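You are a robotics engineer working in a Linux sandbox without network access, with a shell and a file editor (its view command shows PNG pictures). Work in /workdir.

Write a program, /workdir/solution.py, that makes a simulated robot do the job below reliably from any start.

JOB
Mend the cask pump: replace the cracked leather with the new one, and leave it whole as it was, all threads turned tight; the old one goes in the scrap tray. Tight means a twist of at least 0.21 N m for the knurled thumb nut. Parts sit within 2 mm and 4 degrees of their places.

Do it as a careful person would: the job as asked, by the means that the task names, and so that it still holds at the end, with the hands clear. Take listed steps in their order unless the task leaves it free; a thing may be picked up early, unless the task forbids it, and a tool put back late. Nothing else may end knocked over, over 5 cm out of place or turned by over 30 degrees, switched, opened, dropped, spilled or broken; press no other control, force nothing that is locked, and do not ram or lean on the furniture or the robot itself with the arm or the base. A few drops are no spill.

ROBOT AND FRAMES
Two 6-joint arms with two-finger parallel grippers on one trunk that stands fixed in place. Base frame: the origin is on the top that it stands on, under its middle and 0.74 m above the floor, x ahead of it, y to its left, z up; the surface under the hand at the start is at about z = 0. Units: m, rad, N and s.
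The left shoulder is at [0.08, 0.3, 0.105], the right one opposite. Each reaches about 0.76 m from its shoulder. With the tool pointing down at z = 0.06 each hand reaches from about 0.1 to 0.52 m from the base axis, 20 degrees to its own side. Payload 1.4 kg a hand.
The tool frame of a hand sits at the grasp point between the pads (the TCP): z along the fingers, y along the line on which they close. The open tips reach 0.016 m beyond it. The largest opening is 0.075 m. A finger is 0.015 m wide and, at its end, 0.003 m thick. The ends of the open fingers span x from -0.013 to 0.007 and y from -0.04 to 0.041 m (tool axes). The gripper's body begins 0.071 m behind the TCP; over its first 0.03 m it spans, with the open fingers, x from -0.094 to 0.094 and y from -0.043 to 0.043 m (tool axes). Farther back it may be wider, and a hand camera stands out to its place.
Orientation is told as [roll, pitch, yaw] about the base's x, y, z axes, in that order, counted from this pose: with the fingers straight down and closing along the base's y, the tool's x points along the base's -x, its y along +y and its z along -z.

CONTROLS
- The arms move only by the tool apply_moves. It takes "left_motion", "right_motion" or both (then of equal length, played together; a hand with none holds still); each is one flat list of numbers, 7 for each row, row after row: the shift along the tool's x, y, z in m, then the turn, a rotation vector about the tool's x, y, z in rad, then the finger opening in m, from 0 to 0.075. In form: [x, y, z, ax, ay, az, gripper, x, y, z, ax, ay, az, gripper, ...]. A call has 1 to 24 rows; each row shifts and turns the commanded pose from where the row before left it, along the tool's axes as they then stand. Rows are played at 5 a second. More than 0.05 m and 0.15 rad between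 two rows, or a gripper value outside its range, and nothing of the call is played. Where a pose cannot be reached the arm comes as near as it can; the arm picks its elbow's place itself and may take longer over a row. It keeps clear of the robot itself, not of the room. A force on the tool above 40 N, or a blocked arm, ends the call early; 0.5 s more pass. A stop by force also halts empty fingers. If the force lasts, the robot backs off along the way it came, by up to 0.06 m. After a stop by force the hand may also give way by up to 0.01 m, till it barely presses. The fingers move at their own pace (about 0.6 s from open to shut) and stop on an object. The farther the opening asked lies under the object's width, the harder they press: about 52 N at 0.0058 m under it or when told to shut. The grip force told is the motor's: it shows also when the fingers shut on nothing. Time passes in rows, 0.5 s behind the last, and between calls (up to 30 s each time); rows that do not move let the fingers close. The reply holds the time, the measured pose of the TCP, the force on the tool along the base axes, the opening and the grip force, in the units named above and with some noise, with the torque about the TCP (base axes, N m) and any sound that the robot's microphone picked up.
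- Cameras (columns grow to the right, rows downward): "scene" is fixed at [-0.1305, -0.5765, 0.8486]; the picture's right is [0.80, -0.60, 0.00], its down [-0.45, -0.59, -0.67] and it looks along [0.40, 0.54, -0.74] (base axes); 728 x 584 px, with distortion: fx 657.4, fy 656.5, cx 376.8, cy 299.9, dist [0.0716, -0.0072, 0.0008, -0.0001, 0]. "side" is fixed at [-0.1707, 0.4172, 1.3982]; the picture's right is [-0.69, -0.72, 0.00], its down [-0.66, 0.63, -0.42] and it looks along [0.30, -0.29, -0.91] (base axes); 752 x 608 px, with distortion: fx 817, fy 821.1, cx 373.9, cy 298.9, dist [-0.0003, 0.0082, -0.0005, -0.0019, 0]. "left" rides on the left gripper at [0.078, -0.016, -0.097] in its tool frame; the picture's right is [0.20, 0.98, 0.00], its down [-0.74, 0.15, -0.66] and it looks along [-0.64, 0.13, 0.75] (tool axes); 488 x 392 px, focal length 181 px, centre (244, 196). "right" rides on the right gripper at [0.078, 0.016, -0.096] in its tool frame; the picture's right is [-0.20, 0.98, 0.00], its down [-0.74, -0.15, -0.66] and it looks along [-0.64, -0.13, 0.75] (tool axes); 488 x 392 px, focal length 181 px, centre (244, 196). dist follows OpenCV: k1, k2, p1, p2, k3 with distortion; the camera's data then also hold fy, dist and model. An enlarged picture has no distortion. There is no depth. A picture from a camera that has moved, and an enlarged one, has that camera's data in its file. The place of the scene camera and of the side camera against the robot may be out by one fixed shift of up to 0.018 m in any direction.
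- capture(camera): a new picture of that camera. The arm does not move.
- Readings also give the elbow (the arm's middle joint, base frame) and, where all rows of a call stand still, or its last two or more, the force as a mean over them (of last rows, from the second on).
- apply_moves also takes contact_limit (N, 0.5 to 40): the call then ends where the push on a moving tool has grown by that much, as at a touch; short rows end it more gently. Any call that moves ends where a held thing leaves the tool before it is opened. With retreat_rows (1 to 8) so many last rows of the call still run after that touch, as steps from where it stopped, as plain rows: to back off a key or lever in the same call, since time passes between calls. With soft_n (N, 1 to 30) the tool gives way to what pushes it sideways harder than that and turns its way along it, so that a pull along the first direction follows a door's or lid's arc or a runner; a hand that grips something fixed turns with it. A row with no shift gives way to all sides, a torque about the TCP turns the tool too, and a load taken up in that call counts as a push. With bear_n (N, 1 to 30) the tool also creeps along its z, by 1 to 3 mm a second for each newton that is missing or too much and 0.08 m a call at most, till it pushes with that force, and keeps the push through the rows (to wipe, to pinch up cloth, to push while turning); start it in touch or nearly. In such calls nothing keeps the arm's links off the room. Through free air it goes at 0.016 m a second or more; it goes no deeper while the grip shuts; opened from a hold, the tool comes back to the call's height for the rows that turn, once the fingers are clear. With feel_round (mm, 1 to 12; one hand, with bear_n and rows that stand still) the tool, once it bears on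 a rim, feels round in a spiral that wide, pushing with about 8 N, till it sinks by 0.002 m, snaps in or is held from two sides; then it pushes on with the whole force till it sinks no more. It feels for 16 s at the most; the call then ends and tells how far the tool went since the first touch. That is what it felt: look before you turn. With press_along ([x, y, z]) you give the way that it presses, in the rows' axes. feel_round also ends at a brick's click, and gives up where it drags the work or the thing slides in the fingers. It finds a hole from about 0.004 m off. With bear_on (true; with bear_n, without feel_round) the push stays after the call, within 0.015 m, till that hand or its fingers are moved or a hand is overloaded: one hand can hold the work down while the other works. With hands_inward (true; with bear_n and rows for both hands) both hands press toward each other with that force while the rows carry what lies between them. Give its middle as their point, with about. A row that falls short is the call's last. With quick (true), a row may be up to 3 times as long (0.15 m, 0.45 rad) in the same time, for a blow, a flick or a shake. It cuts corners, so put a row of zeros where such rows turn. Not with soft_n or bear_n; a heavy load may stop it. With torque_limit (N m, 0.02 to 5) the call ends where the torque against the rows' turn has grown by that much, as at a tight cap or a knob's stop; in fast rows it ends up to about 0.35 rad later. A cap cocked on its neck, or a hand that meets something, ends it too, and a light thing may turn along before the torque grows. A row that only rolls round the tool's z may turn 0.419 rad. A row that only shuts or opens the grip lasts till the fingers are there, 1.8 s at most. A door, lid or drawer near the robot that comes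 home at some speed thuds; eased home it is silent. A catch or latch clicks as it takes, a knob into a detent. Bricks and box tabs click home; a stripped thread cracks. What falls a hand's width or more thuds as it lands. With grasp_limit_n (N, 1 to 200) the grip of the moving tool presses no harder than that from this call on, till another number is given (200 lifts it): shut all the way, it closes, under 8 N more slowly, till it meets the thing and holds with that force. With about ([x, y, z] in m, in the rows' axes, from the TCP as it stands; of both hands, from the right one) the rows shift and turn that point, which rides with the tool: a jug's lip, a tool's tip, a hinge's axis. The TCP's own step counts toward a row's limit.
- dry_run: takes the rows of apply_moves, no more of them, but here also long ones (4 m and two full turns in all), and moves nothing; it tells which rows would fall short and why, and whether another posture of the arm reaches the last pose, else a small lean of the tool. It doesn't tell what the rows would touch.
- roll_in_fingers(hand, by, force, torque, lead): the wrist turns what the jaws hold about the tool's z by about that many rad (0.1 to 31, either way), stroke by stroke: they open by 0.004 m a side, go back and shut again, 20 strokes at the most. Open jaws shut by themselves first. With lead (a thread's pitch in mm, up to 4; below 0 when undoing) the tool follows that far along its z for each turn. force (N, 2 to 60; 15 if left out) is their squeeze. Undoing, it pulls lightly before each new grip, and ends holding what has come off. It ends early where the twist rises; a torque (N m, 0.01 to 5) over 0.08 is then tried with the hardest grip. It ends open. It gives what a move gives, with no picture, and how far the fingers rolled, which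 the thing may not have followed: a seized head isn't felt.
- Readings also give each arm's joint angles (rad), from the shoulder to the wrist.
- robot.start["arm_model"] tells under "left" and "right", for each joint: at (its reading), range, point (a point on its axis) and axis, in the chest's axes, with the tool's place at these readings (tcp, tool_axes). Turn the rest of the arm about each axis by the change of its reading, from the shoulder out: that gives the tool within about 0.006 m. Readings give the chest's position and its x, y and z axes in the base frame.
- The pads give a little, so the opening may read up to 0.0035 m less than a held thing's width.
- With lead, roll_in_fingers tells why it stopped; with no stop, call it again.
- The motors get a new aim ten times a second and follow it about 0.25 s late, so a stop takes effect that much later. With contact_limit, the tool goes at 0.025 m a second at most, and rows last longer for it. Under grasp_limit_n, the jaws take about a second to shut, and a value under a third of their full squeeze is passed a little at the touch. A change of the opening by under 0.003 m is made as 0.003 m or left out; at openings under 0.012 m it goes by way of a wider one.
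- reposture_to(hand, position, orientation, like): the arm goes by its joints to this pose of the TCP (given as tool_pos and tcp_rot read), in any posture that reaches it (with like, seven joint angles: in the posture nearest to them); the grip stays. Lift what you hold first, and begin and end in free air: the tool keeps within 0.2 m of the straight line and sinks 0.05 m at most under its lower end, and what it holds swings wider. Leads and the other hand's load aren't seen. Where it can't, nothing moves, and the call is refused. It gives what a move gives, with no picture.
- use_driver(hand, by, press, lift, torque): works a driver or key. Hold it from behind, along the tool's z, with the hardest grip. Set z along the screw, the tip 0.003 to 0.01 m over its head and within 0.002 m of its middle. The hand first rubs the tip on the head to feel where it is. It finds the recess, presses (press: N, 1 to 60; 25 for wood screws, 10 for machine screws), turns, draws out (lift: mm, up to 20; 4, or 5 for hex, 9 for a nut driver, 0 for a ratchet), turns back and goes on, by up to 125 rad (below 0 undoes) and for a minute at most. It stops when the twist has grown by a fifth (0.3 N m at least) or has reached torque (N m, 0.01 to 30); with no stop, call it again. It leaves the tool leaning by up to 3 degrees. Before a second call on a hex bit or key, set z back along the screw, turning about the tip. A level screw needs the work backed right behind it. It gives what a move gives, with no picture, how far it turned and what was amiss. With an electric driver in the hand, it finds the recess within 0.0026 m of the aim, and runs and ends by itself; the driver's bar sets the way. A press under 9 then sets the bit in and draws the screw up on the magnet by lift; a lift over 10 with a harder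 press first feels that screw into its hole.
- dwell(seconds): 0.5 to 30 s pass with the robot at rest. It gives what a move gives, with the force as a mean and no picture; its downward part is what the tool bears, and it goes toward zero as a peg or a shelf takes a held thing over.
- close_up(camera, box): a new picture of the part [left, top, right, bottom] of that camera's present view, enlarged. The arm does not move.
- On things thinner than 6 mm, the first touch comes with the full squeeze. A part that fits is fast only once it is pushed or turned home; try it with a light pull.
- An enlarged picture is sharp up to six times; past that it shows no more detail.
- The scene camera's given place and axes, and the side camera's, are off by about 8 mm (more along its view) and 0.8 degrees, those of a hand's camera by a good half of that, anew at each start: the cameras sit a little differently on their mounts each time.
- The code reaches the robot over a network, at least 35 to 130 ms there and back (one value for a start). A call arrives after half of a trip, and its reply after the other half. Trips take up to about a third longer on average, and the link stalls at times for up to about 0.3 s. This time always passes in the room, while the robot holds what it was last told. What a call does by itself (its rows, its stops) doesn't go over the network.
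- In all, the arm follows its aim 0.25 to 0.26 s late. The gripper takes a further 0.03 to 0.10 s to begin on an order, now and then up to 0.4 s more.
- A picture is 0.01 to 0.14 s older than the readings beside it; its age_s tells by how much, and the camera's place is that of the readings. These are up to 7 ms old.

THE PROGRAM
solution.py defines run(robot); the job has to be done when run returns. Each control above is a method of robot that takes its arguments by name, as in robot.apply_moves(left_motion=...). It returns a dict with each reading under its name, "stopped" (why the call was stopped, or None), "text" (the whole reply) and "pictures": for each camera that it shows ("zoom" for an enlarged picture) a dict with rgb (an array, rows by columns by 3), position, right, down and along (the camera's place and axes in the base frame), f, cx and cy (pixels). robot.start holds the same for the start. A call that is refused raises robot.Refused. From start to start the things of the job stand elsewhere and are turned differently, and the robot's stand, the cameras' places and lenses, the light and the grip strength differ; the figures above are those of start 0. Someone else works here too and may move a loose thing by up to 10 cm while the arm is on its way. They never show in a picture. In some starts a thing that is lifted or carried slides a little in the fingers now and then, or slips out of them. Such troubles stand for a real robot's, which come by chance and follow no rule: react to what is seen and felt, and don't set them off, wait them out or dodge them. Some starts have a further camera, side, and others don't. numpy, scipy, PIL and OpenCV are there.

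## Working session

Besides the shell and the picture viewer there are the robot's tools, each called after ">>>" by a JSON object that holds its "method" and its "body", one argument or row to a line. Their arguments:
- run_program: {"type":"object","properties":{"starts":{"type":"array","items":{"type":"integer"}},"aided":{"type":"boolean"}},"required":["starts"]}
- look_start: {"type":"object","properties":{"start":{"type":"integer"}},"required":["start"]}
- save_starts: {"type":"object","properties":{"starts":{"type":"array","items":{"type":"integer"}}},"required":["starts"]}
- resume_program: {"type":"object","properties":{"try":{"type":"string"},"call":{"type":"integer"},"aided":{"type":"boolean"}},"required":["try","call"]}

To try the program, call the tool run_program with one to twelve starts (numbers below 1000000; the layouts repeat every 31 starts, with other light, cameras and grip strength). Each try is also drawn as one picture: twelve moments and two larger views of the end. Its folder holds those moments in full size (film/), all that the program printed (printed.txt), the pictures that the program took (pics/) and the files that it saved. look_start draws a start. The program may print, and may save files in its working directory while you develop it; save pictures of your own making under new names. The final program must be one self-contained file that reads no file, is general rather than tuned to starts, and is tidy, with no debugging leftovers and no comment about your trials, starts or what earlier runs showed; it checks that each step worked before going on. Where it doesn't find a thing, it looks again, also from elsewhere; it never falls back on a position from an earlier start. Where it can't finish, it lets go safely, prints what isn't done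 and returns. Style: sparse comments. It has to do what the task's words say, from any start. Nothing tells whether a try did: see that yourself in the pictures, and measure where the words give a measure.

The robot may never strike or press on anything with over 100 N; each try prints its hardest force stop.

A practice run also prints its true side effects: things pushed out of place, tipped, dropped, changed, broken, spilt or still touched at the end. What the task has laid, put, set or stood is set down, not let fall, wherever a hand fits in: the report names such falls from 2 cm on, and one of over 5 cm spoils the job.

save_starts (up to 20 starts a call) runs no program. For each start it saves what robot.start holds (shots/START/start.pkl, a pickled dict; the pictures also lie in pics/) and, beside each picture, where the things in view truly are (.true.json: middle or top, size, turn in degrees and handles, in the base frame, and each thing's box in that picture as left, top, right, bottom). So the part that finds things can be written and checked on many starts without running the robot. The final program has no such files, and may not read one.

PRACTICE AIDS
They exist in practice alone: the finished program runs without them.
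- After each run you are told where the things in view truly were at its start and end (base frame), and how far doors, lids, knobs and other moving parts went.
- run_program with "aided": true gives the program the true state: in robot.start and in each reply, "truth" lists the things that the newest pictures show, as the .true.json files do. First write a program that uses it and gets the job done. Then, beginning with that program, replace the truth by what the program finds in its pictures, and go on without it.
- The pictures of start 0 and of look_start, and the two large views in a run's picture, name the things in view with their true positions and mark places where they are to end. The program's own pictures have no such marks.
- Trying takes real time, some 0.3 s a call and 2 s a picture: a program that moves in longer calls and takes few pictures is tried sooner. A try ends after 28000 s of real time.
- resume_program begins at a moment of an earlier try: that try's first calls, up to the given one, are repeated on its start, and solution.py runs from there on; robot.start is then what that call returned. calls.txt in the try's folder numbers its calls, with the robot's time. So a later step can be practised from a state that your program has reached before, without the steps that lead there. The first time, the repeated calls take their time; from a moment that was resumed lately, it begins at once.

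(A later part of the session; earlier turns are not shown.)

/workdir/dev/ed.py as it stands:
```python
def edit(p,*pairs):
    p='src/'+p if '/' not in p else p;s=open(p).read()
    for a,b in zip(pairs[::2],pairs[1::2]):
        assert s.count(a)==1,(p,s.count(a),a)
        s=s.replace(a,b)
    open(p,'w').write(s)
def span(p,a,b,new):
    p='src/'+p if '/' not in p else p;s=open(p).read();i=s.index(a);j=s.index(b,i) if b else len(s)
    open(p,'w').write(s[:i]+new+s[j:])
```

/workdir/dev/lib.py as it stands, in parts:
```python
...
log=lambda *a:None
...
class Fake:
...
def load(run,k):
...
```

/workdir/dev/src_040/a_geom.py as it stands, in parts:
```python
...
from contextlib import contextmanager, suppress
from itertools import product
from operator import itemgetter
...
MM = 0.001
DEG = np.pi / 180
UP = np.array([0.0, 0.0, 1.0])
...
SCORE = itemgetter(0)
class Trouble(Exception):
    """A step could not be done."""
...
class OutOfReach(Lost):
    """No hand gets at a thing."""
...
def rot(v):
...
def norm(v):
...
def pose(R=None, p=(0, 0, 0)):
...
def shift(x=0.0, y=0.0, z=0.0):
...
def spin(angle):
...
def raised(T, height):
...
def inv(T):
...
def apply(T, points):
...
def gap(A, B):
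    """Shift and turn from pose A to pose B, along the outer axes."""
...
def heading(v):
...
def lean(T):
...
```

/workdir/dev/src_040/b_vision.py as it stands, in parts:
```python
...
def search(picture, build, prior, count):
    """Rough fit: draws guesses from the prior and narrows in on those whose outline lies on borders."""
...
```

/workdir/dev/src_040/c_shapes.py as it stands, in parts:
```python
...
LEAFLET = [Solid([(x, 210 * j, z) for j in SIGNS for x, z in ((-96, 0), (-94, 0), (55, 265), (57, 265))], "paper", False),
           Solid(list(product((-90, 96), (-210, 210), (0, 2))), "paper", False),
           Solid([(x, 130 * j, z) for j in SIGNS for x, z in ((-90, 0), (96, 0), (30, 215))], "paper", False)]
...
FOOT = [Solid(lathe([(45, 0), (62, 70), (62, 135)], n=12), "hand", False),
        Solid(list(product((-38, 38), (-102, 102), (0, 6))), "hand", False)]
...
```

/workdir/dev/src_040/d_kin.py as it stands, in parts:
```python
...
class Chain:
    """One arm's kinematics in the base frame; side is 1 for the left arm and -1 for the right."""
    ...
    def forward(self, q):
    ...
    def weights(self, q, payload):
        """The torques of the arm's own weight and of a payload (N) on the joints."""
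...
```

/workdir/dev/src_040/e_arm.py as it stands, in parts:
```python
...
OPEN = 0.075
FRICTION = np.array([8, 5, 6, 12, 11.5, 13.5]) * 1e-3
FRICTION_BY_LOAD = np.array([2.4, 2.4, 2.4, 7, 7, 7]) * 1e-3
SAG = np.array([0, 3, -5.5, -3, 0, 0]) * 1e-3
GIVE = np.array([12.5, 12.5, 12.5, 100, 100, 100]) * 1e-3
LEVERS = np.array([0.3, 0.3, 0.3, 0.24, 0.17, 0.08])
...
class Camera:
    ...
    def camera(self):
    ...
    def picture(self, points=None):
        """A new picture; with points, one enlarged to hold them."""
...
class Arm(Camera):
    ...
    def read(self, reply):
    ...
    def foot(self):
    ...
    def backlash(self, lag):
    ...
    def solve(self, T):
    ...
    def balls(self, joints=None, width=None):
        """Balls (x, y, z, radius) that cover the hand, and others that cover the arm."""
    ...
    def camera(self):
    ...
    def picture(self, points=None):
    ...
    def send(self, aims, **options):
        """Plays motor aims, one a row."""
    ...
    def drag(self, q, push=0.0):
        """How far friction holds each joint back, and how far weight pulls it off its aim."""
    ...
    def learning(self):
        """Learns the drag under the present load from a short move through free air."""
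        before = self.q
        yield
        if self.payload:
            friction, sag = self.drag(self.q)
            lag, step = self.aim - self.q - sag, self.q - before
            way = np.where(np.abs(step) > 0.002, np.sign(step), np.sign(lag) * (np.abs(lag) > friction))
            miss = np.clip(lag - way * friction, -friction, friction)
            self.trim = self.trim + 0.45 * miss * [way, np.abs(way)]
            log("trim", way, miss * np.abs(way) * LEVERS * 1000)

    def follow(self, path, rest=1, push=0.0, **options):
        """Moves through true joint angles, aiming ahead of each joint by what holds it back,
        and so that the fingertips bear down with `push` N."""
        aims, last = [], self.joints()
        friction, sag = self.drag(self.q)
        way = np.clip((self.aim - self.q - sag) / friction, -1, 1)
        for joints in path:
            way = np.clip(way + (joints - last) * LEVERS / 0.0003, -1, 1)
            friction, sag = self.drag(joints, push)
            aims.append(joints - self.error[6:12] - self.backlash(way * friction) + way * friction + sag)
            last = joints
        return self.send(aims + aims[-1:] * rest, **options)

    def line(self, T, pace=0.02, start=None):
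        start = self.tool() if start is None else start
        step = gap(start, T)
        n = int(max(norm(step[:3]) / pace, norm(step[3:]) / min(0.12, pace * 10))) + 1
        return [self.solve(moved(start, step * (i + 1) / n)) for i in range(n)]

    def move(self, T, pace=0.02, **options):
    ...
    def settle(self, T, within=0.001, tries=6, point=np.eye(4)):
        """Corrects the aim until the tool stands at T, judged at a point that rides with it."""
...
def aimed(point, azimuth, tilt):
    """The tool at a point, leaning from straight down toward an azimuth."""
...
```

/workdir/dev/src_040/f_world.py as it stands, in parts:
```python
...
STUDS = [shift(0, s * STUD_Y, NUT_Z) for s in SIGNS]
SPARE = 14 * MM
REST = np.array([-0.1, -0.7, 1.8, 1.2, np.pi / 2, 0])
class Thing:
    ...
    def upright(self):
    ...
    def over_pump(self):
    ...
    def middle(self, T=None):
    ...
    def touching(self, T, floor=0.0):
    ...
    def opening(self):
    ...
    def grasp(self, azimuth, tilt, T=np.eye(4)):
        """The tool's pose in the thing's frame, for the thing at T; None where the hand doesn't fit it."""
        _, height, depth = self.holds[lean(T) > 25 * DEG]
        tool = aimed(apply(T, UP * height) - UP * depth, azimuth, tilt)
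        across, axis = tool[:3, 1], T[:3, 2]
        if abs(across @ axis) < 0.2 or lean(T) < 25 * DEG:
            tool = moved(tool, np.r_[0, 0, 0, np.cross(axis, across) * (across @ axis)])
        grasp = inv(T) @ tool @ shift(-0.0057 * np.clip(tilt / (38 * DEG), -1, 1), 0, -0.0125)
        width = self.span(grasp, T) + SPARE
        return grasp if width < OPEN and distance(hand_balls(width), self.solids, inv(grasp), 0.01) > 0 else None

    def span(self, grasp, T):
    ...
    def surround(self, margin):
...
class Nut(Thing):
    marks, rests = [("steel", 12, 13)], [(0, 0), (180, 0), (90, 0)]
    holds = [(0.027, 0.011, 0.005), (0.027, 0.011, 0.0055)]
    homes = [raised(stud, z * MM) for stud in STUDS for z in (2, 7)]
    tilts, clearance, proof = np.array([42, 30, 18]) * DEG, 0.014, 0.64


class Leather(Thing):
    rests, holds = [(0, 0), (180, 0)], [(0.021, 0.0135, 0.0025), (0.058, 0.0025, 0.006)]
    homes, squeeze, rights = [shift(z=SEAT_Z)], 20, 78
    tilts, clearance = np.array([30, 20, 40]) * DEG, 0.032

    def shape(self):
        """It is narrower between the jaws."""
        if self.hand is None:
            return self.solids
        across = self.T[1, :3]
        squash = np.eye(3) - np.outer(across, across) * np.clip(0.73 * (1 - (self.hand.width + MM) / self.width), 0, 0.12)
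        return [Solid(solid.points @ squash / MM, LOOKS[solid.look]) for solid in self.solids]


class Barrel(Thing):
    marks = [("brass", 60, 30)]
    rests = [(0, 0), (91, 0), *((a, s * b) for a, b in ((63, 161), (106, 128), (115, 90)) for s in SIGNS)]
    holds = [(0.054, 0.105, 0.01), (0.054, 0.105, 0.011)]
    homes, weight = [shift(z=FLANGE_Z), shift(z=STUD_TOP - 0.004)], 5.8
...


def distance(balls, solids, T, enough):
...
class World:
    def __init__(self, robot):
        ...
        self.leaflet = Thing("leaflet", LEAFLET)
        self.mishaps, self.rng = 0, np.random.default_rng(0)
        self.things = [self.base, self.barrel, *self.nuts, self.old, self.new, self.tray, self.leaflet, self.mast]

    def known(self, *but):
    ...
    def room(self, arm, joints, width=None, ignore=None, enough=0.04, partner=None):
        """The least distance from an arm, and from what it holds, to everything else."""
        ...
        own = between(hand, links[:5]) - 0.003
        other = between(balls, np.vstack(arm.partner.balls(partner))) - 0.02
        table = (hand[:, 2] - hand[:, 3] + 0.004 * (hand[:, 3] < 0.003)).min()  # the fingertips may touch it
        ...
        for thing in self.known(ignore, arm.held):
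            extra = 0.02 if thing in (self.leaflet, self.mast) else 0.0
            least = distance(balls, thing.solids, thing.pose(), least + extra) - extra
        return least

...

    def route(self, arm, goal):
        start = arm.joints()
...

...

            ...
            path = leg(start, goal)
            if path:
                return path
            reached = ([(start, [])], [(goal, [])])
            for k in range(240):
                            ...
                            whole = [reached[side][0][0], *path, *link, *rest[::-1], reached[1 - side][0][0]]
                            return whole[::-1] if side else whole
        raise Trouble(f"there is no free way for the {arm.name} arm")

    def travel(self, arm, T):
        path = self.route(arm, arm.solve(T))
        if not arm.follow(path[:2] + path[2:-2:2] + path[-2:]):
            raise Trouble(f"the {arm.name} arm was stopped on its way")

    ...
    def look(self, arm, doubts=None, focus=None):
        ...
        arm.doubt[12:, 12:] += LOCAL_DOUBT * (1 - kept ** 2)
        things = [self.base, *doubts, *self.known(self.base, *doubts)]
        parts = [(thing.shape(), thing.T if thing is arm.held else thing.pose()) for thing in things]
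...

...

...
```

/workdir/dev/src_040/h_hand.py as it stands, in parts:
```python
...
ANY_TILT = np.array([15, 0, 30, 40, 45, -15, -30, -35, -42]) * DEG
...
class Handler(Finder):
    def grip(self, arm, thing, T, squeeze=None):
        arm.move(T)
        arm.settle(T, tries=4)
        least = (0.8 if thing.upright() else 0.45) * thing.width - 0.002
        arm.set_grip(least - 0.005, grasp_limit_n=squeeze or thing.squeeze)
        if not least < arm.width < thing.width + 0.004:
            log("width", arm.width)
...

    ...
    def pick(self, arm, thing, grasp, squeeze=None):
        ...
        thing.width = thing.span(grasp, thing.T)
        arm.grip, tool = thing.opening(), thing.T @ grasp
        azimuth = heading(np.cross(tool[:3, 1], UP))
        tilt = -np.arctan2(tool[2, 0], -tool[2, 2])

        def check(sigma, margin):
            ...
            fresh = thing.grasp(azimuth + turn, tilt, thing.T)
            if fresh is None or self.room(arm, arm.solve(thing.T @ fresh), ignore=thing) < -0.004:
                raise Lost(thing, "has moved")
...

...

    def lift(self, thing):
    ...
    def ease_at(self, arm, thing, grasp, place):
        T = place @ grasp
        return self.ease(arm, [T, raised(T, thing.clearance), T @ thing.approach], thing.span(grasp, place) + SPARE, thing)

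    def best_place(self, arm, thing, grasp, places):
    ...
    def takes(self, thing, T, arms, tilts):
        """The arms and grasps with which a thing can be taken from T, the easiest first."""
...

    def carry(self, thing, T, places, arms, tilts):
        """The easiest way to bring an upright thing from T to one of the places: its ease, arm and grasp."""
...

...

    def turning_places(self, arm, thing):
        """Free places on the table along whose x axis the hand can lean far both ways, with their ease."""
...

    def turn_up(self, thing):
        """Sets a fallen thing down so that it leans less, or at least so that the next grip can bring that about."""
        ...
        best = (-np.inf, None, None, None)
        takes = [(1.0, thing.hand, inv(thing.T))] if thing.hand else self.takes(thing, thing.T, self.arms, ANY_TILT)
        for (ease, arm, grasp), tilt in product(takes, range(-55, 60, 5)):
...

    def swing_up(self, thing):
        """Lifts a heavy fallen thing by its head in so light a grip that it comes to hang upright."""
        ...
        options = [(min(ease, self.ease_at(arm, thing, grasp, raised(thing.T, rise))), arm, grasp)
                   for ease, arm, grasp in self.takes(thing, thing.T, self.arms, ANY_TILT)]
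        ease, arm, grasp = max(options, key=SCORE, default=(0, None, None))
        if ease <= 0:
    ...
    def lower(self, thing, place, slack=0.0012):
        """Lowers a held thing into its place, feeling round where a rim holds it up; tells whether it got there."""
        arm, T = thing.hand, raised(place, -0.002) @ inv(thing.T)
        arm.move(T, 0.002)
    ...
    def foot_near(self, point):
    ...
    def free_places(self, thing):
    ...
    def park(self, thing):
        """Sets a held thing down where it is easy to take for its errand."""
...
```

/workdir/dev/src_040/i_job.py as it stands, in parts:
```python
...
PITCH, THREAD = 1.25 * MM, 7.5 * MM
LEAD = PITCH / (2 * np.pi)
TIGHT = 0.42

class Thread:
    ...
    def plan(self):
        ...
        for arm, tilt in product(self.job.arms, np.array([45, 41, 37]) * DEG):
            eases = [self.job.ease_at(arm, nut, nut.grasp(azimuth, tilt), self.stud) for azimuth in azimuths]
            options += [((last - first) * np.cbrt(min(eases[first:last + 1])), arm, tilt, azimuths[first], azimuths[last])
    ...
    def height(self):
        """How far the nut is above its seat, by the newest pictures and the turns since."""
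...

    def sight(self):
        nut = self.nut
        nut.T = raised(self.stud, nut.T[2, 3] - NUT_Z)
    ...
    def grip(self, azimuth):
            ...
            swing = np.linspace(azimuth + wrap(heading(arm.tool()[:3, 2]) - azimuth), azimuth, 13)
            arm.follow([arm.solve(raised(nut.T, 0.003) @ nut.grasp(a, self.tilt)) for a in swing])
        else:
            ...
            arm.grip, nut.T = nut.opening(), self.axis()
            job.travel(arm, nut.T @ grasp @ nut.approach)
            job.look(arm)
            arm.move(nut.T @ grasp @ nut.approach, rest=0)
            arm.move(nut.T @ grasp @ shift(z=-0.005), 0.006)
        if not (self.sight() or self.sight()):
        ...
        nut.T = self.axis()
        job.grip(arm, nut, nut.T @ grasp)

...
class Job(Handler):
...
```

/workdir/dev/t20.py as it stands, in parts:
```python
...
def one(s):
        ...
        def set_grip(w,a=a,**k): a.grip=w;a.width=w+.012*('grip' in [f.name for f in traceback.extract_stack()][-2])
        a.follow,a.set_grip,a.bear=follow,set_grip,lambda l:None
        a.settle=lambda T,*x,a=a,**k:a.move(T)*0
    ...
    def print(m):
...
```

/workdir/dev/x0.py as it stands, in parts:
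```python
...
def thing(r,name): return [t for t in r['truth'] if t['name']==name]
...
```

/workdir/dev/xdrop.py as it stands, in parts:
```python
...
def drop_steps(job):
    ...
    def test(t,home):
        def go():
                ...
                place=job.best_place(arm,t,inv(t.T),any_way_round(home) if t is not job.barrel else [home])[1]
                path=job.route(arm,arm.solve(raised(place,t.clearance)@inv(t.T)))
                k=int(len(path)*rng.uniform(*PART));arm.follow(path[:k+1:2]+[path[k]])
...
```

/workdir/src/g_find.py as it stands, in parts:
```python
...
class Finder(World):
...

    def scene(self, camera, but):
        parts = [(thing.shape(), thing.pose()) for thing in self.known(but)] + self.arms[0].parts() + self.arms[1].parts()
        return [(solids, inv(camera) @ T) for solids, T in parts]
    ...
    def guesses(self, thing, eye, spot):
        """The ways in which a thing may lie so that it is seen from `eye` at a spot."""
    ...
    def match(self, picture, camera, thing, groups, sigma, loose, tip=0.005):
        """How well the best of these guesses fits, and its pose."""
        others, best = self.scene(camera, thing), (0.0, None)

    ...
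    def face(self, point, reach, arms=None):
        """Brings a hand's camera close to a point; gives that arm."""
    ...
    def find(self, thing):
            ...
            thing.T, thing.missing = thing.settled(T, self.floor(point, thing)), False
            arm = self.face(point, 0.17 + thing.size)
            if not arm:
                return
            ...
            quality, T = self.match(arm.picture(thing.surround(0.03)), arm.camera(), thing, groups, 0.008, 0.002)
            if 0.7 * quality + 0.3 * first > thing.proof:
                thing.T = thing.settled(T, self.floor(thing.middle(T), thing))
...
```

```bash
cd /workdir && python - <<'E'
exec(open('dev/ed.py').read())
edit('a_geom.py','from itertools import product','from itertools import islice, product')
# arm
span('e_arm.py','    def follow(self','    def line(self','''    def aims(self, path, push=0.0):
        """Motor aims for true joint angles: ahead of each joint by what holds it back,
        and so that the fingertips bear down with `push` N."""
        aims, last = [], self.joints()
        friction, sag = self.drag(self.q)
        way = np.clip((self.aim - self.q - sag) / friction, -1, 1)
        for joints in path:
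            way = np.clip(way + (joints - last) * LEVERS / 0.0003, -1, 1)
            friction, sag = self.drag(joints, push)
            aims.append(joints - self.error[6:12] - self.backlash(way * friction) + way * friction + sag)
            last = joints
        return aims

    def follow(self, path, rest=1, push=0.0, **options):
        aims = self.aims(path, push)
        return self.send(aims + aims[-1:] * rest, **options)

    def allows(self, path):
        """Asks the robot whether it would follow a path without meeting itself."""
        aims = self.aims(path)
        poses = [self.command] + [self.chain.forward(aims[round(k)]) for k in np.linspace(0, len(aims) - 1, 24)]
        rows = [[*gap(np.eye(4), inv(A) @ B), self.grip] for A, B in zip(poses, poses[1:])]
        with suppress(self.robot.Refused):
            return "would meet" not in self.robot.dry_run(**{self.name + "_motion": np.ravel(rows).tolist()})["text"]
        return True

''')
edit('e_arm.py','''        if self.payload:
            friction''','''        if self.held:
            friction''')
# world
edit('f_world.py',
'''        tool = aimed(apply(T, UP * height) - UP * depth, azimuth, tilt)
''','''        point = apply(T, UP * height)
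        tool = aimed(point - UP * min(depth, 0.85 * (point - apply(T, self.points))[:, 2].max()), azimuth, tilt)
''',
'[(0, 0), (180, 0), (90, 0)]','[(0, 0), (180, 0), (90, 0), (46, 0)]',
'holds = [(0.027, 0.011, 0.005), (0.027, 0.011, 0.0055)]','holds = [(0.027, 0.011, 0.009), (0.027, 0.011, 0.012)]',
'(0.021, 0.0135, 0.0025)','(0.021, 0.0135, 0.005)',
'holds = [(0.054, 0.105, 0.01), (0.054, 0.105, 0.011)]','holds = [(0.054, 0.105, 0.019), (0.054, 0.105, 0.016)]',
'SPARE = 14 * MM','SPARE, BERTH = 14 * MM, 20 * MM',
'self.mishaps, self.rng = 0, np.random.default_rng(0)','self.mishaps, self.berth, self.rng = 0, BERTH, np.random.default_rng(0)',
'np.vstack(arm.partner.balls(partner))) - 0.02','np.vstack(arm.partner.balls(partner))) - max(self.berth, 0)',
'extra = 0.02 if thing in (self.leaflet, self.mast) else 0.0','extra = {self.leaflet: self.berth, self.mast: max(self.berth, 0)}.get(thing, 0.0)',
'def route(self, arm, goal):','def routes(self, arm, goal):',
'''            if path:
                return path
''','''            if path:
                yield path
''',
'''                            return whole[::-1] if side else whole
        raise Trouble(f"there is no free way for the {arm.name} arm")
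''','''                            yield whole[::-1] if side else whole
''',
'''        path = self.route(arm, arm.solve(T))
''','''        path = next(filter(arm.allows, islice(self.routes(arm, arm.solve(T)), 8)), None)
        if path is None:
            raise Trouble(f"there is no free way for the {arm.name} arm")
''',
'*self.known(self.base, *doubts)]','*self.known(self.base, self.leaflet, *doubts)]')
edit('g_find.py','def scene(self, camera, but):','def scene(self, camera, *but):','for thing in self.known(but)] + self.arms[0]','for thing in self.known(*but)] + self.arms[0]',
'others, best = self.scene(camera, thing), (0.0, None)','others, best = self.scene(camera, thing, self.leaflet), (0.0, None)')
span('g_find.py','''            arm = self.face(point, 0.17 + thing.size)
''','''            if 0.7 * quality''','''            arm, quality = self.face(point, 0.17 + thing.size), first - 0.15
            if arm:
                groups = [[thing.T], *self.guesses(thing, point + UP, point)]
                quality, T = self.match(arm.picture(thing.surround(0.03)), arm.camera(), thing, groups, 0.008, 0.002)
''')
# hand
edit('h_hand.py','''        arm.settle(T, tries=4)
''','''        arm.settle(T, tries=4)
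        if gap(T, arm.tool())[2] > 0.0008 and not thing.over_pump():  # the fingertips stand on the table
            arm.move(raised(arm.tool(), 0.0006))
''',
'''        arm.grip, tool = thing.opening(), thing.T @ grasp
''','''        tool = thing.T @ grasp
        openings = np.minimum(thing.opening() + np.array([16, 8, 0]) * MM, OPEN)
        room, arm.grip = max(((self.room(arm, arm.solve(tool), width, thing, 0.003), width) for width in openings), key=SCORE)
''',
'ignore=thing) < -0.004:','ignore=thing) < room - 0.008:',
'''        return self.ease(arm, [T, raised(T, thing.clearance), T @ thing.approach], thing.span(grasp, place) + SPARE, thing)
''','''        ease = self.ease(arm, [T, raised(T, thing.clearance), T @ thing.approach], width + SPARE, thing)
        return min(ease, self.ease(arm, [T], width, thing)) if ease > 0 else ease
''','''        T = place @ grasp
        ease''','''        T, width = place @ grasp, thing.span(grasp, place)
        ease''')
span('h_hand.py','    def carry(self','    def turning_places','''    def allowed(self, thing, arm, grasp):
        """Near a shoulder the robot is asked, too."""
        if norm(thing.T[:3, 3] - self.foot_near(thing.T[:3, 3])) > 0.24:
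            return True
        near, there = (arm.solve(thing.T @ grasp @ T) for T in (thing.approach, np.eye(4)))
        return arm.allows([*np.linspace(arm.joints(), near, 12), *np.linspace(near, there, 4)])

    def any_takes(self, thing):
        """The takes at any tilt; if need be the hand comes close to what stands around, or brushes the leaflet."""
        for self.berth in BERTH - np.arange(4) * 12 * MM:
            options = [option for option in self.takes(thing, thing.T, self.arms, ANY_TILT) if self.allowed(thing, *option[1:])]
            if options:
                break
        self.berth = BERTH
        if not options:
            raise OutOfReach(thing, "lies where no hand can take it")
        return options

    def take(self, thing, places, arms, tilts):
        """Takes an upright thing in the easiest way that brings it to one of the places, if there is any."""
        best = (0.0, None, None)
        for ease, arm, grasp in self.takes(thing, thing.T, arms, tilts)[:16 * thing.upright()]:
            if ease > 1.05 * best[0] and self.allowed(thing, arm, grasp):
                best = max(best, (ease * self.best_place(arm, thing, grasp, places)[0], arm, grasp), key=SCORE)
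        ease, arm, grasp = best
        if arm:
            log("take", thing.name, arm.name, round(ease, 2), round(heading(grasp[:3, 2]) / DEG), round(180 - lean(grasp) / DEG))
            self.pick(arm, thing, grasp)
            self.lift(thing)
        return ease > 0

    def shunt(self, thing):
        """Takes a thing however it lies and sets it down in a better way."""
        if not thing.upright():
            return self.swing_up(thing) if thing.weight else self.turn_up(thing)
        if not self.take(thing, self.free_places(thing), self.arms, thing.tilts):
            _, arm, grasp = self.any_takes(thing)[0]
            log("take anyhow", thing.name, arm.name, round(_, 2), round(180 - lean(grasp) / DEG))
            self.pick(arm, thing, grasp)
            self.lift(thing)
        return self.park(thing)

    def fetch(self, thing):
        """Takes a thing up for its errand."""
        for _ in range(6):
            if self.take(thing, *thing.errand):
                return
            self.shunt(thing)
        raise Trouble(f"no hand can bring the {thing.name} to its place")

''')
edit('h_hand.py','if thing.hand else self.takes(thing, thing.T, self.arms, ANY_TILT)','if thing.hand else self.any_takes(thing)','in self.takes(thing, thing.T, self.arms, ANY_TILT)]\n        ease','in self.any_takes(thing)]\n        ease')
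# job
edit('i_job.py','nut.grasp(azimuth, tilt), self.stud) for azimuth','nut.grasp(azimuth, tilt), raised(self.stud, SHALLOW))\n                     for azimuth',
'TIGHT = 0.42','SHALLOW = 4 * MM  # a seated nut is taken this much higher, so that the fingertips clear the flange\nTIGHT = 0.42',
'''    def sight(self):
''','''    def level(self):
        return raised(self.stud, np.clip(self.height(), SHALLOW, THREAD))

    def sight(self):
''','raised(nut.T, 0.003) @ nut.grasp(a, self.tilt)','raised(self.level(), 0.003) @ nut.grasp(a, self.tilt)',
'job.travel(arm, nut.T @ grasp @ nut.approach)','job.travel(arm, self.level() @ grasp @ nut.approach)',
'arm.move(nut.T @ grasp @ nut.approach, rest=0)','arm.move(self.level() @ grasp @ nut.approach, rest=0)',
'arm.move(nut.T @ grasp @ shift(z=-0.005), 0.006)','arm.move(self.level() @ grasp @ shift(z=-0.005), 0.006)',
'job.grip(arm, nut, nut.T @ grasp)','job.grip(arm, nut, self.level() @ grasp)')
edit('dev/xdrop.py','path=job.route(arm,arm.solve(raised(place,t.clearance)@inv(t.T)))','path=next(job.routes(arm,arm.solve(raised(place,t.clearance)@inv(t.T))))')
edit('dev/t20.py','a.follow,a.set_grip,a.bear=follow,set_grip,lambda l:None','a.follow,a.set_grip,a.bear,a.allows=follow,set_grip,lambda l:None,lambda p:True')
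E
grep -n "table = " src/f_world.py; cat > dev/t31.py <<'E'
# analysis of joint lags
exec(open('dev/lib.py').read())
import collections
for d in sorted(glob.glob('runs/041_*/lags.txt')):
    Q=[eval(l) for l in open(d)]
    for name in('left','right'):
        R=[[] for _ in range(6)];E=[]
        for n,a,st,pl,rows,*v in Q:
            if a!=name or not(st[-1]=='travel' or st[-1]=='move' and st[-2] in('pick','put','withdraw','lift')): continue
            q0,q,aim,goal,prev,fr,sag=map(np.array,v);prev=q0 if np.allclose(prev,goal) else prev
            E.append(norm((q-goal)*LEVERS)*1000)
            for j in range(6):
                if abs(goal-prev)[j]>.006: R[j].append((np.sign(goal-prev)[j]*fr[j],(aim-q-sag)[j]))
        f=[np.polyfit(*np.array(r).T,1) for r in R];sd=[np.std(np.array(r)[:,1]-np.polyval(c,np.array(r)[:,0])) for r,c in zip(R,f)]
        print(d[9:16],name[0],len(E),'gain',np.array(f)[:,0],'off',np.array(f)[:,1]*LEVERS*1000,'sd',sd*LEVERS*1000,'miss',np.percentile(E,[50,90]))
E
python dev/t31.py
```

```text
183:        table = (hand[:, 2] - hand[:, 3] + 0.004 * (hand[:, 3] < 0.003)).min()  # the fingertips may touch it
start31 l 88 gain [0.7 1.  1.  0.8 1.6 1.2] off [ 0.1 -1.4  0.4  0.5 -0.3 -0.1] sd [1.3 1.2 1.1 1.1 0.7 0.3] miss [3.1 4.7]
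start31 r 76 gain [1.1 1.  1.  1.1 1.6 1. ] off [-0.1 -1.8  0.6  0.5  0.2 -0. ] sd [1.  1.1 1.4 1.  0.7 0.2] miss [3.1 4.6]
start33 l 117 gain [1.  0.9 0.9 0.9 1.4 1.2] off [ 0.  -1.4  0.6  0.7 -0.5 -0. ] sd [1.2 1.2 1.1 1.2 0.9 0.3] miss [3.1 4.7]
start33 r 35 gain [1.1 0.7 1.  1.1 1.1 1.2] off [ 0.9 -1.2  0.9  1.4  0.1 -0. ] sd [1.3 1.7 1.8 1.8 0.7 0.4] miss [3.7 6.6]
start34 l 27 gain [0.8 0.9 1.1 1.  1.1 1. ] off [ 0.3 -1.2 -0.1  0.1  0.2  0.1] sd [1.1 0.9 1.1 0.8 0.9 0.2] miss [2.7 4. ]
start34 r 15 gain [0.8 0.9 0.9 0.9 1.1 0.9] off [-0.1 -2.   1.6 -0.2 -0.   0. ] sd [0.7 1.3 1.2 1.2 0.5 0.2] miss [3.3 5. ]
start41 l 39 gain [1.5 1.  1.1 1.1 1.4 1.1] off [ 0.3 -2.   1.3 -0.  -0.4 -0. ] sd [1.9 1.8 1.3 1.  0.6 0.3] miss [3.1 6.3]
start41 r 126 gain [1.1 1.  1.  1.1 1.5 1.2] off [ 0.1 -2.   0.6  0.4 -0.1 -0. ] sd [1.  1.  1.  1.1 1.  0.3] miss [3.1 4.6]
start44 l 59 gain [0.7 0.9 1.  1.1 1.2 1.2] off [ 0.3 -1.4  0.5  0.4  0.   0. ] sd [1.  1.1 0.9 0.9 0.8 0.2] miss [3.1 4.8]
start44 r 56 gain [1.  0.9 1.  1.  1.3 1.1] off [-0.2 -1.6  0.3  0.2 -0.1 -0.1] sd [1.3 1.  0.9 1.2 0.9 0.3] miss [3.  4.4]
start47 l 32 gain [0.7 0.9 1.  1.1 1.3 1.3] off [-0.8 -0.8  0.8  0.3 -0.4 -0.2] sd [1.3 0.9 0.8 1.2 1.  0.3] miss [3.2 4.7]
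start47 r 32 gain [1.  0.9 0.9 1.  1.4 1.3] off [ 0.2 -1.1  0.5  0.2  0.1 -0.1] sd [0.9 1.2 0.8 0.9 0.7 0.2] miss [2.8 4. ]
start55 l 32 gain [1.  0.8 0.9 1.  1.5 1.1] off [ 0.3 -0.8  0.1  0.3  0.2  0.1] sd [1.  1.1 1.5 0.7 0.8 0.3] miss [2.9 5.3]
start55 r 37 gain [0.9 0.9 1.  1.1 1.4 1.1] off [-0.2 -1.5  0.6  0.3 -0.2 -0.1] sd [0.7 1.2 0.9 1.1 0.7 0.3] miss [3.  4.2]
start56 l 29 gain [1.1 0.7 0.9 0.8 1.3 1.2] off [-0.3 -0.5  0.1  0.7 -0.1  0.1] sd [1.7 1.5 1.3 1.4 1.  0.3] miss [3.2 5.2]
start56 r 81 gain [0.8 1.  0.9 0.8 1.4 1. ] off [-0.  -2.   1.1  0.3 -0.1  0.1] sd [1.1 1.4 1.5 1.1 1.  0.3] miss [3.7 5.2]
start57 l 21 gain [0.7 0.9 0.9 0.8 1.4 1.2] off [-0.1 -1.7  0.6  0.3  0.2  0.1] sd [1.2 1.2 2.2 1.4 1.  0.3] miss [3.6 7.6]
start57 r 52 gain [1.  0.9 1.  1.1 1.3 0.8] off [-0.  -1.6  0.4  0.5 -0.3  0. ] sd [1.1 1.2 1.1 1.  0.8 0.3] miss [2.9 4.4]
start59 l 99 gain [0.8 1.1 0.9 0.9 1.5 1.2] off [-0.1 -1.6  0.5  0.6 -0.5 -0.1] sd [1.  1.3 1.4 1.2 1.  0.3] miss [3.5 5. ]
start59 r 61 gain [1.1 1.  1.  1.  1.5 1.2] off [ 0.6 -2.3  1.9  0.1 -0.3  0.1] sd [1.8 2.1 3.2 2.  1.  0.5] miss [3.9 9.1]
start85 l 77 gain [0.9 1.  1.  1.  1.4 0.9] off [ 0.2 -1.8  0.5  0.6 -0.2  0.1] sd [1.  1.5 1.8 1.7 1.  0.4] miss [3.2 5.4]
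start85 r 37 gain [1.  0.9 1.  0.9 1.5 0.9] off [-0.4 -1.4  0.4  0.3 -0.  -0. ] sd [0.7 1.1 1.3 1.3 0.6 0.2] miss [2.7 4.7]
```

```bash
cd /workdir && cat > dev/t32.py <<'E'
exec(open('dev/lib.py').read())
import collections
R=collections.defaultdict(list);ALL=[[] for _ in range(6)]
ch=Chain(1,[.06,.3])
for d in sorted(glob.glob('runs/041_*/lags.txt')):
    for n,a,st,pl,rows,*v in map(eval,open(d)):
        q0,q,aim,goal,prev,fr,sag=map(np.array,v);prev=q0 if np.allclose(prev,goal) else prev
        kind='/'.join(st[-2:])
        if 'lower' in kind: continue
        for j in range(6):
            if abs(goal-prev)[j]>.006:
                w=np.sign(goal-prev)[j];r=(aim-q-sag)[j]
                R[kind,j].append((w*fr[j],r));R['rows%03d'%min(rows//60*60,240),j].append((w*fr[j],r))
                ALL[j].append((w,ch.weights(q,0)[0][j],abs(goal-prev)[j],r,fr[j],sag[j],q[j]))
for kind in sorted({k for k,_ in R}):
    if min(len(R[kind,j]) for j in range(6))<15: continue
    A=[np.array(R[kind,j]) for j in range(6)];f=np.array([np.linalg.solve(np.c_[a[:,0]/.015,a[:,0]*0+1].T@np.c_[a[:,0]/.015,a[:,0]*0+1]+np.diag([3,0]),np.c_[a[:,0]/.015,a[:,0]*0+1].T@(a[:,1]-a[:,0])) for a in A])
    print(f'{kind:18}',len(A[1]),'gain',1+f[:,0]/.015,'off',f[:,1]*LEVERS*1000,'rms',np.array([np.sqrt(np.mean((a[:,1]-a[:,0])**2)) for a in A])*LEVERS*1000)
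for j in range(6):
    w,own,st,r,fr,sag,q=np.array(ALL[j]).T
    for X in (np.c_[w,w*abs(own),w*0+1],np.c_[w,w*abs(own),w*0+1,own,w*np.minimum(st,.06)/.06]):
        c=np.linalg.lstsq(X,r+sag,rcond=None)[0];print(j,c*1000,round(np.std(r+sag-X@c)*LEVERS[j]*1000,2),'was',round(np.sqrt(np.mean((r-w*fr)**2))*LEVERS[j]*1000,2),end=' | ')
    print()
E
python dev/t32.py
```

```text
calibrate/travel   38 gain [1.  0.9 1.  0.9 1.4 1.1] off [-0.1 -1.   0.9  0.1 -0.2 -0.1] rms [1.4 1.8 1.3 1.1 1.3 0.4]
eyes/travel        76 gain [0.9 0.8 0.9 1.  1.5 1.2] off [ 0.1 -0.9  0.8  0.8 -0.1 -0.1] rms [1.1 2.2 1.6 1.  1.2 0.4]
face/travel        82 gain [1.  0.9 0.9 0.9 1.5 1.1] off [ 0.1 -1.5  0.7  0.4 -0.1 -0. ] rms [0.9 2.3 1.3 1.5 1.3 0.4]
grip/move          407 gain [1.1 1.  1.  0.9 1.4 1. ] off [-0.  -1.1  0.7 -0.2 -0.3  0.1] rms [1.  1.5 1.5 1.2 1.1 0.3]
hover/travel       104 gain [1.  1.  1.  1.1 1.6 1.1] off [ 0.1 -2.5  0.2  0.5 -0.6  0. ] rms [1.1 2.8 1.8 1.8 1.9 0.3]
persist/go         76 gain [0.9 0.9 1.  0.8 1.3 1.2] off [ 0.2 -1.7  0.5 -0.4 -0.2  0. ] rms [1.3 2.2 1.5 1.7 1.1 0.4]
pick/move          101 gain [0.9 0.8 1.  0.9 1.1 1. ] off [ 0.2 -0.9  1.1  0.1  0.2  0.1] rms [1.3 2.2 2.2 1.6 0.9 0.4]
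pick/travel        213 gain [1.  1.  1.  1.  1.4 1.1] off [ 0.  -1.7  0.7  0.8 -0.1  0. ] rms [1.  2.3 1.8 1.4 1.1 0.4]
put/move           40 gain [1.2 1.  0.9 1.5 1.5 1. ] off [ 0.4 -2.2  0.7  1.9 -0.5 -0. ] rms [1.2 2.5 1.6 1.5 1.8 0.3]
rest/travel        177 gain [0.9 0.8 1.  1.  1.1 1.1] off [-0.  -0.6  0.9  0.5  0.1  0. ] rms [1.9 1.1 1.6 1.  1.1 0.4]
rows000            727 gain [0.9 0.9 1.  1.1 1.4 1.3] off [ 0.  -1.4  0.5  0.9  0.   0. ] rms [1.  1.8 1.8 1.8 1.2 0.5]
rows060            567 gain [0.9 1.  1.  1.1 1.4 1.2] off [ 0.1 -1.5  0.4  0.8 -0.1  0. ] rms [1.2 2.  2.1 2.  1.2 0.5]
rows120            559 gain [0.9 1.  1.  1.1 1.4 1.3] off [ 0.1 -1.5  0.4  0.9 -0.   0. ] rms [1.  2.  2.  2.  1.2 0.5]
rows180            159 gain [1.  1.  1.  0.9 1.5 1.1] off [ 0.1 -1.8  0.7  0.1 -0.3 -0. ] rms [1.2 2.4 1.9 1.4 1.4 0.3]
rows240            173 gain [1.  0.9 1.  0.9 1.4 1.2] off [ 0.1 -1.5  1.   0.3 -0.1 -0. ] rms [1.6 2.4 2.  1.7 1.4 0.4]
unscrew/grip       638 gain [0.9 0.9 1.  1.  1.5 1.5] off [ 0.1 -1.4  0.2  1.6  0.3 -0. ] rms [0.8 2.  1.1 1.9 1.3 0.7]
withdraw/move      81 gain [0.9 1.  1.  0.9 1.2 1. ] off [ 0.  -1.3  0.7  1.4  0.  -0.1] rms [0.7 1.7 1.3 1.3 0.7 0.3]
0 [7.4 0.  0.2] 1.11 was 1.12 | 0 [ 7.7  0.   0.3  0.  -0.5] 1.1 was 1.12 | 
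1 [ 3.9  2.4 -2. ] 1.23 was 2.0 | 1 [ 5.2  2.3  0.8 -0.6 -0.9] 1.12 was 2.0 | 
2 [ 4.7  2.7 -4. ] 1.9 was 1.97 | 2 [ 4.   2.9  0.9 -0.9 -0.5] 1.9 was 1.97 | 
3 [16.1  3.2  0. ] 1.62 was 1.87 | 3 [15.   3.4  0.9 -1.7  1.3] 1.6 was 1.87 | 
4 [15.3 17.2  0.3] 0.79 was 1.25 | 4 [12.1 15.5  0.7 -8.6  4.6] 0.71 was 1.25 | 
5 [ 16.8 -15.2   0. ] 0.41 was 0.49 | 5 [ 11.6 -22.2  -0.  -18.    7.7] 0.34 was 0.49 | 
```

```bash
cd /workdir && python - <<'E'
exec(open('dev/ed.py').read())
edit('e_arm.py','[8, 5, 6, 12, 11.5, 13.5]','[7.5, 4.2, 5.5, 12.5, 16.5, 14]','[0, 3, -5.5, -3, 0, 0]','[0, -2, -4, -1, 0, 0]')
edit('h_hand.py','raised(place, -0.002) @ inv(thing.T)','raised(place, -0.003) @ inv(thing.T)')
E
cat > dev/t33.py <<'E'
exec(open('dev/lib.py').read())
cases=[(33,.432,.22,0,0,0),(34,.463,.268,0,0,0),(34,.3056,.0956,180,0,.024),(44,.41,.16,90,None,0),(44,.536,-.152,90,90,0),(47,.461,.398,0,0,0),(47,.136,.316,90,40,0),(55,.418,.073,180,0,0),(55,.591,.009,90,90,0),(56,.289,.294,90,130,0),(57,.658,.061,90,0,0),(59,.48,.327,90,None,0),(85,.139,.169,180,0,0)]
import re
for s,x,y,le,yaw,fl in cases:
    run=f'041_start{s}';job=load(run,2);C=pickle.loads(zlib.decompress(open(f'runs/{run}/state2.pkl','rb').read()))['C']
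    if yaw is None: yaw=int([re.search(r'yaw (\S+)',l)[1] for l in open(f'runs/{run}/log.txt').read().split('no hand')[0].split('\n') if 'match nut from' in l][-1])
    for a in job.arms: a.q=a.aim=REST.copy();a.allows=lambda p:True
    n=job.nuts[0];n.T=n.touching(shift(x-C[0],y-C[1])@spin(yaw*DEG)@pose(rot([0,le*DEG,0])),fl);out=[]
    for job.berth in BERTH-np.arange(5)*.012:
        o=job.takes(n,n.T,job.arms,ANY_TILT);out.append((len(o),*((o[0][1].name[0],round(float(o[0][0]),2),round(180-lean(n.T@o[0][2])/DEG)) if o else ())))
    print(s,x,y,le,yaw,out,'to leaflet',round(distance(np.r_[n.middle(),.014][None],LEAFLET,job.leaflet.T,1)*1000))
E
export OMP_NUM_THREADS=1 OPENBLAS_NUM_THREADS=1; time python dev/t33.py
```

```text
33 0.432 0.22 0 0 [(0,), (3, 'l', 0.31, 30), (29, 'l', 0.77, 45), (35, 'l', 0.77, 45), (40, 'l', 0.77, 45)] to leaflet 16
34 0.463 0.268 0 0 [(4, 'l', 0.22, 15), (13, 'l', 0.56, 35), (25, 'l', 0.82, 45), (56, 'l', 0.9, 45), (76, 'l', 0.9, 45)] to leaflet 19
34 0.3056 0.0956 180 0 [(0,), (0,), (0,), (0,), (0,)] to leaflet 175
44 0.41 0.16 90 -47 [(0,), (0,), (19, 'l', 0.25, 30), (42, 'l', 0.92, 45), (49, 'l', 0.92, 45)] to leaflet 0
44 0.536 -0.152 90 90 [(45, 'r', 0.91, 45), (45, 'r', 0.91, 45), (45, 'r', 0.91, 45), (45, 'r', 0.91, 45), (45, 'r', 0.91, 45)] to leaflet 283
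47 0.461 0.398 0 0 [(0,), (0,), (29, 'l', 0.25, 45), (78, 'l', 0.92, 45), (84, 'l', 0.92, 45)] to leaflet -5
47 0.136 0.316 90 40 [(1, 'l', 0.24, 30), (1, 'l', 0.24, 30), (1, 'l', 0.24, 30), (1, 'l', 0.24, 30), (1, 'l', 0.24, 30)] to leaflet 260
55 0.418 0.073 180 0 [(0,), (0,), (3, 'l', 0.09, 40), (36, 'l', 0.65, 45), (46, 'l', 0.65, 45)] to leaflet -10
55 0.591 0.009 90 90 [(0,), (0,), (0,), (3, 'r', 0.15, 45), (5, 'r', 0.28, 45)] to leaflet -2
56 0.289 0.294 90 130 [(0,), (0,), (3, 'l', 0.04, 35), (43, 'l', 0.8, 40), (64, 'l', 0.8, 40)] to leaflet -2
57 0.658 0.061 90 0 [(0,), (0,), (0,), (1, 'l', 0.08, 45), (2, 'l', 0.08, 45)] to leaflet 136
59 0.48 0.327 90 9 [(0,), (0,), (5, 'l', 0.29, 45), (58, 'l', 0.92, 45), (75, 'l', 0.92, 45)] to leaflet -8
85 0.139 0.169 180 0 [(110, 'r', 0.67, 40), (123, 'r', 0.67, 40), (134, 'r', 0.68, 45), (134, 'r', 0.68, 45), (134, 'r', 0.68, 45)] to leaflet 229
real	0m42.892s
user	0m42.639s
sys	0m0.308s
```

```bash
cd /workdir && python - <<'E'
exec(open('dev/ed.py').read())
edit('h_hand.py','''            if options:
                break
        self.berth = BERTH''','''            if sum(map(SCORE, options)) > 1.5:
                break
        self.berth = BERTH''')
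E
cat > dev/t34.py <<'E'
exec(open('dev/lib.py').read())
from multiprocessing import Pool
cv2.setNumThreads(1)
def world(s,rng):
    r=Fake(s);r.Refused=KeyError;j=Job(r);O=shift(*-r.C)
    for a in j.arms+j.cameras: a.origin=O
    def at(n,d=90): t=r.tr[n];return O@shift(*t['centre'][:2])@spin((t['yaw']+d)*DEG)
    j.mast.T=O;j.base.T=np.eye(4);j.barrel.T=j.barrel.homes[0];j.leaflet.T=at('leaflet');j.tray.T=at('scrap tray');j.new.T=at('new leather')
    for a in j.arms: a.q=a.aim=REST.copy();a.allows=lambda p:True
    return j,r
def one(s):
    rng=np.random.default_rng(s+1000);j,r=world(s,rng);out=[];t=j.nuts[0]
    for k in range(6):
        p0=np.array([rng.normal()*.04,rng.choice([-1,1])*rng.uniform(.06,.14),0]);a=heading(p0)+rng.normal()*1.2;d=rng.exponential(.11);le=90 if rng.uniform()<.2+d*2 else rng.choice([0,180,180])
        R=spin(a+np.pi/2+rng.normal()*.5)@pose(rot([0,le*DEG,0]));T=None
        for x in np.arange(0,d+.2,.003):
            p=p0+rot(UP*a)[:,0]*x;fl=.024*(abs(p[0])<.058 and abs(p[1])<.098);U=t.touching(shift(*p)@R,fl);P=np.c_[apply(raised(U,.001),t.points),np.zeros(len(t.points))]
            free=all(distance(P,o.solids,o.pose(),.1)>.0005 for o in j.known(t)) and all(distance(P,FOOT[1:],shift(*b.foot()),.1)>0 for b in j.arms) and p[0]+r.C[0]<.7
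            if free: T=U
            if T is not None and (x>d or not free and T[2,3]<.02): break
        if T is None: continue
        t.T=T
        try: j.any_takes(t);out.append('ok')
        except OutOfReach:
            j.barrel.missing=True;o=j.takes(t,T,j.arms,ANY_TILT);j.barrel.missing=False
            near=min(j.known(t),key=lambda o:distance(np.r_[t.middle(),.014][None],o.solids,o.pose(),1))
            out.append(f"{s} lean {le} at {t.middle()*1000} base {(t.middle()+r.C)[:2]*1000} {near.name} {distance(np.r_[t.middle(),.014][None],near.solids,near.pose(),1)*1000:.0f} w/o barrel {len(o)}")
    return out
if __name__=='__main__':
  with Pool() as p: O=sum(p.map(one,range(31)),[])
  print(O.count('ok'),len(O));print('\n'.join(o for o in O if o!='ok'))
E
export OMP_NUM_THREADS=1 OPENBLAS_NUM_THREADS=1; time python dev/t34.py
```

```text
167 186
1 lean 180 at [-19.5 -88.6  29.1] base [337.5  61.4] pump's foot -9 w/o barrel 0
1 lean 90 at [-243.4  130.1   13.9] base [113.6 280.1] new leather 93 w/o barrel 0
1 lean 180 at [34.9 69.2 29.1] base [391.9 219.2] pump's foot -9 w/o barrel 0
2 lean 180 at [  0.1 -95.4  29.1] base [357.1   4.6] pump's foot -9 w/o barrel 0
4 lean 180 at [ 3.5 97.2 29.1] base [310.5 147.2] pump's foot -9 w/o barrel 0
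6 lean 180 at [ 57.7 -62.5  29.1] base [364.7  37.5] pump's foot -9 w/o barrel 0
7 lean 180 at [ 55.  -66.4  29.1] base [412.   33.6] pump's foot -9 w/o barrel 0
10 lean 180 at [-25.2 -82.3  29.1] base [281.8 -32.3] pump's foot -9 w/o barrel 0
11 lean 180 at [-26.  -92.   29.1] base [331.   8.] pump's foot -9 w/o barrel 0
11 lean 180 at [-12.1 -78.   29.1] base [344.9  22. ] pump's foot -9 w/o barrel 0
12 lean 180 at [-18.6 -55.2  29.1] base [238.4  94.8] pump's foot -9 w/o barrel 0
12 lean 180 at [27.6 76.2 29.1] base [284.6 226.2] pump's foot -9 w/o barrel 0
18 lean 180 at [ 15.6 -95.2  29.1] base [372.6   4.8] pump's foot -9 w/o barrel 0
19 lean 180 at [21.4 80.5 29.1] base [328.4  30.5] pump's foot -9 w/o barrel 0
19 lean 180 at [-55.5  69.   29.1] base [251.5  19. ] pump's foot -9 w/o barrel 0
23 lean 180 at [17.  65.7 29.1] base [324.   15.7] pump's foot -9 w/o barrel 0
25 lean 180 at [  5.3 -70.2  29.1] base [212.3  29.8] pump's foot -9 w/o barrel 0
29 lean 180 at [ -9.9 -89.9  29.1] base [ 247.1 -139.9] pump's foot -9 w/o barrel 0
29 lean 180 at [  3.4 -56.6  29.1] base [ 260.4 -106.6] pump's foot -9 w/o barrel 0
real	2m37.431s
user	5m1.347s
sys	0m0.762s
```

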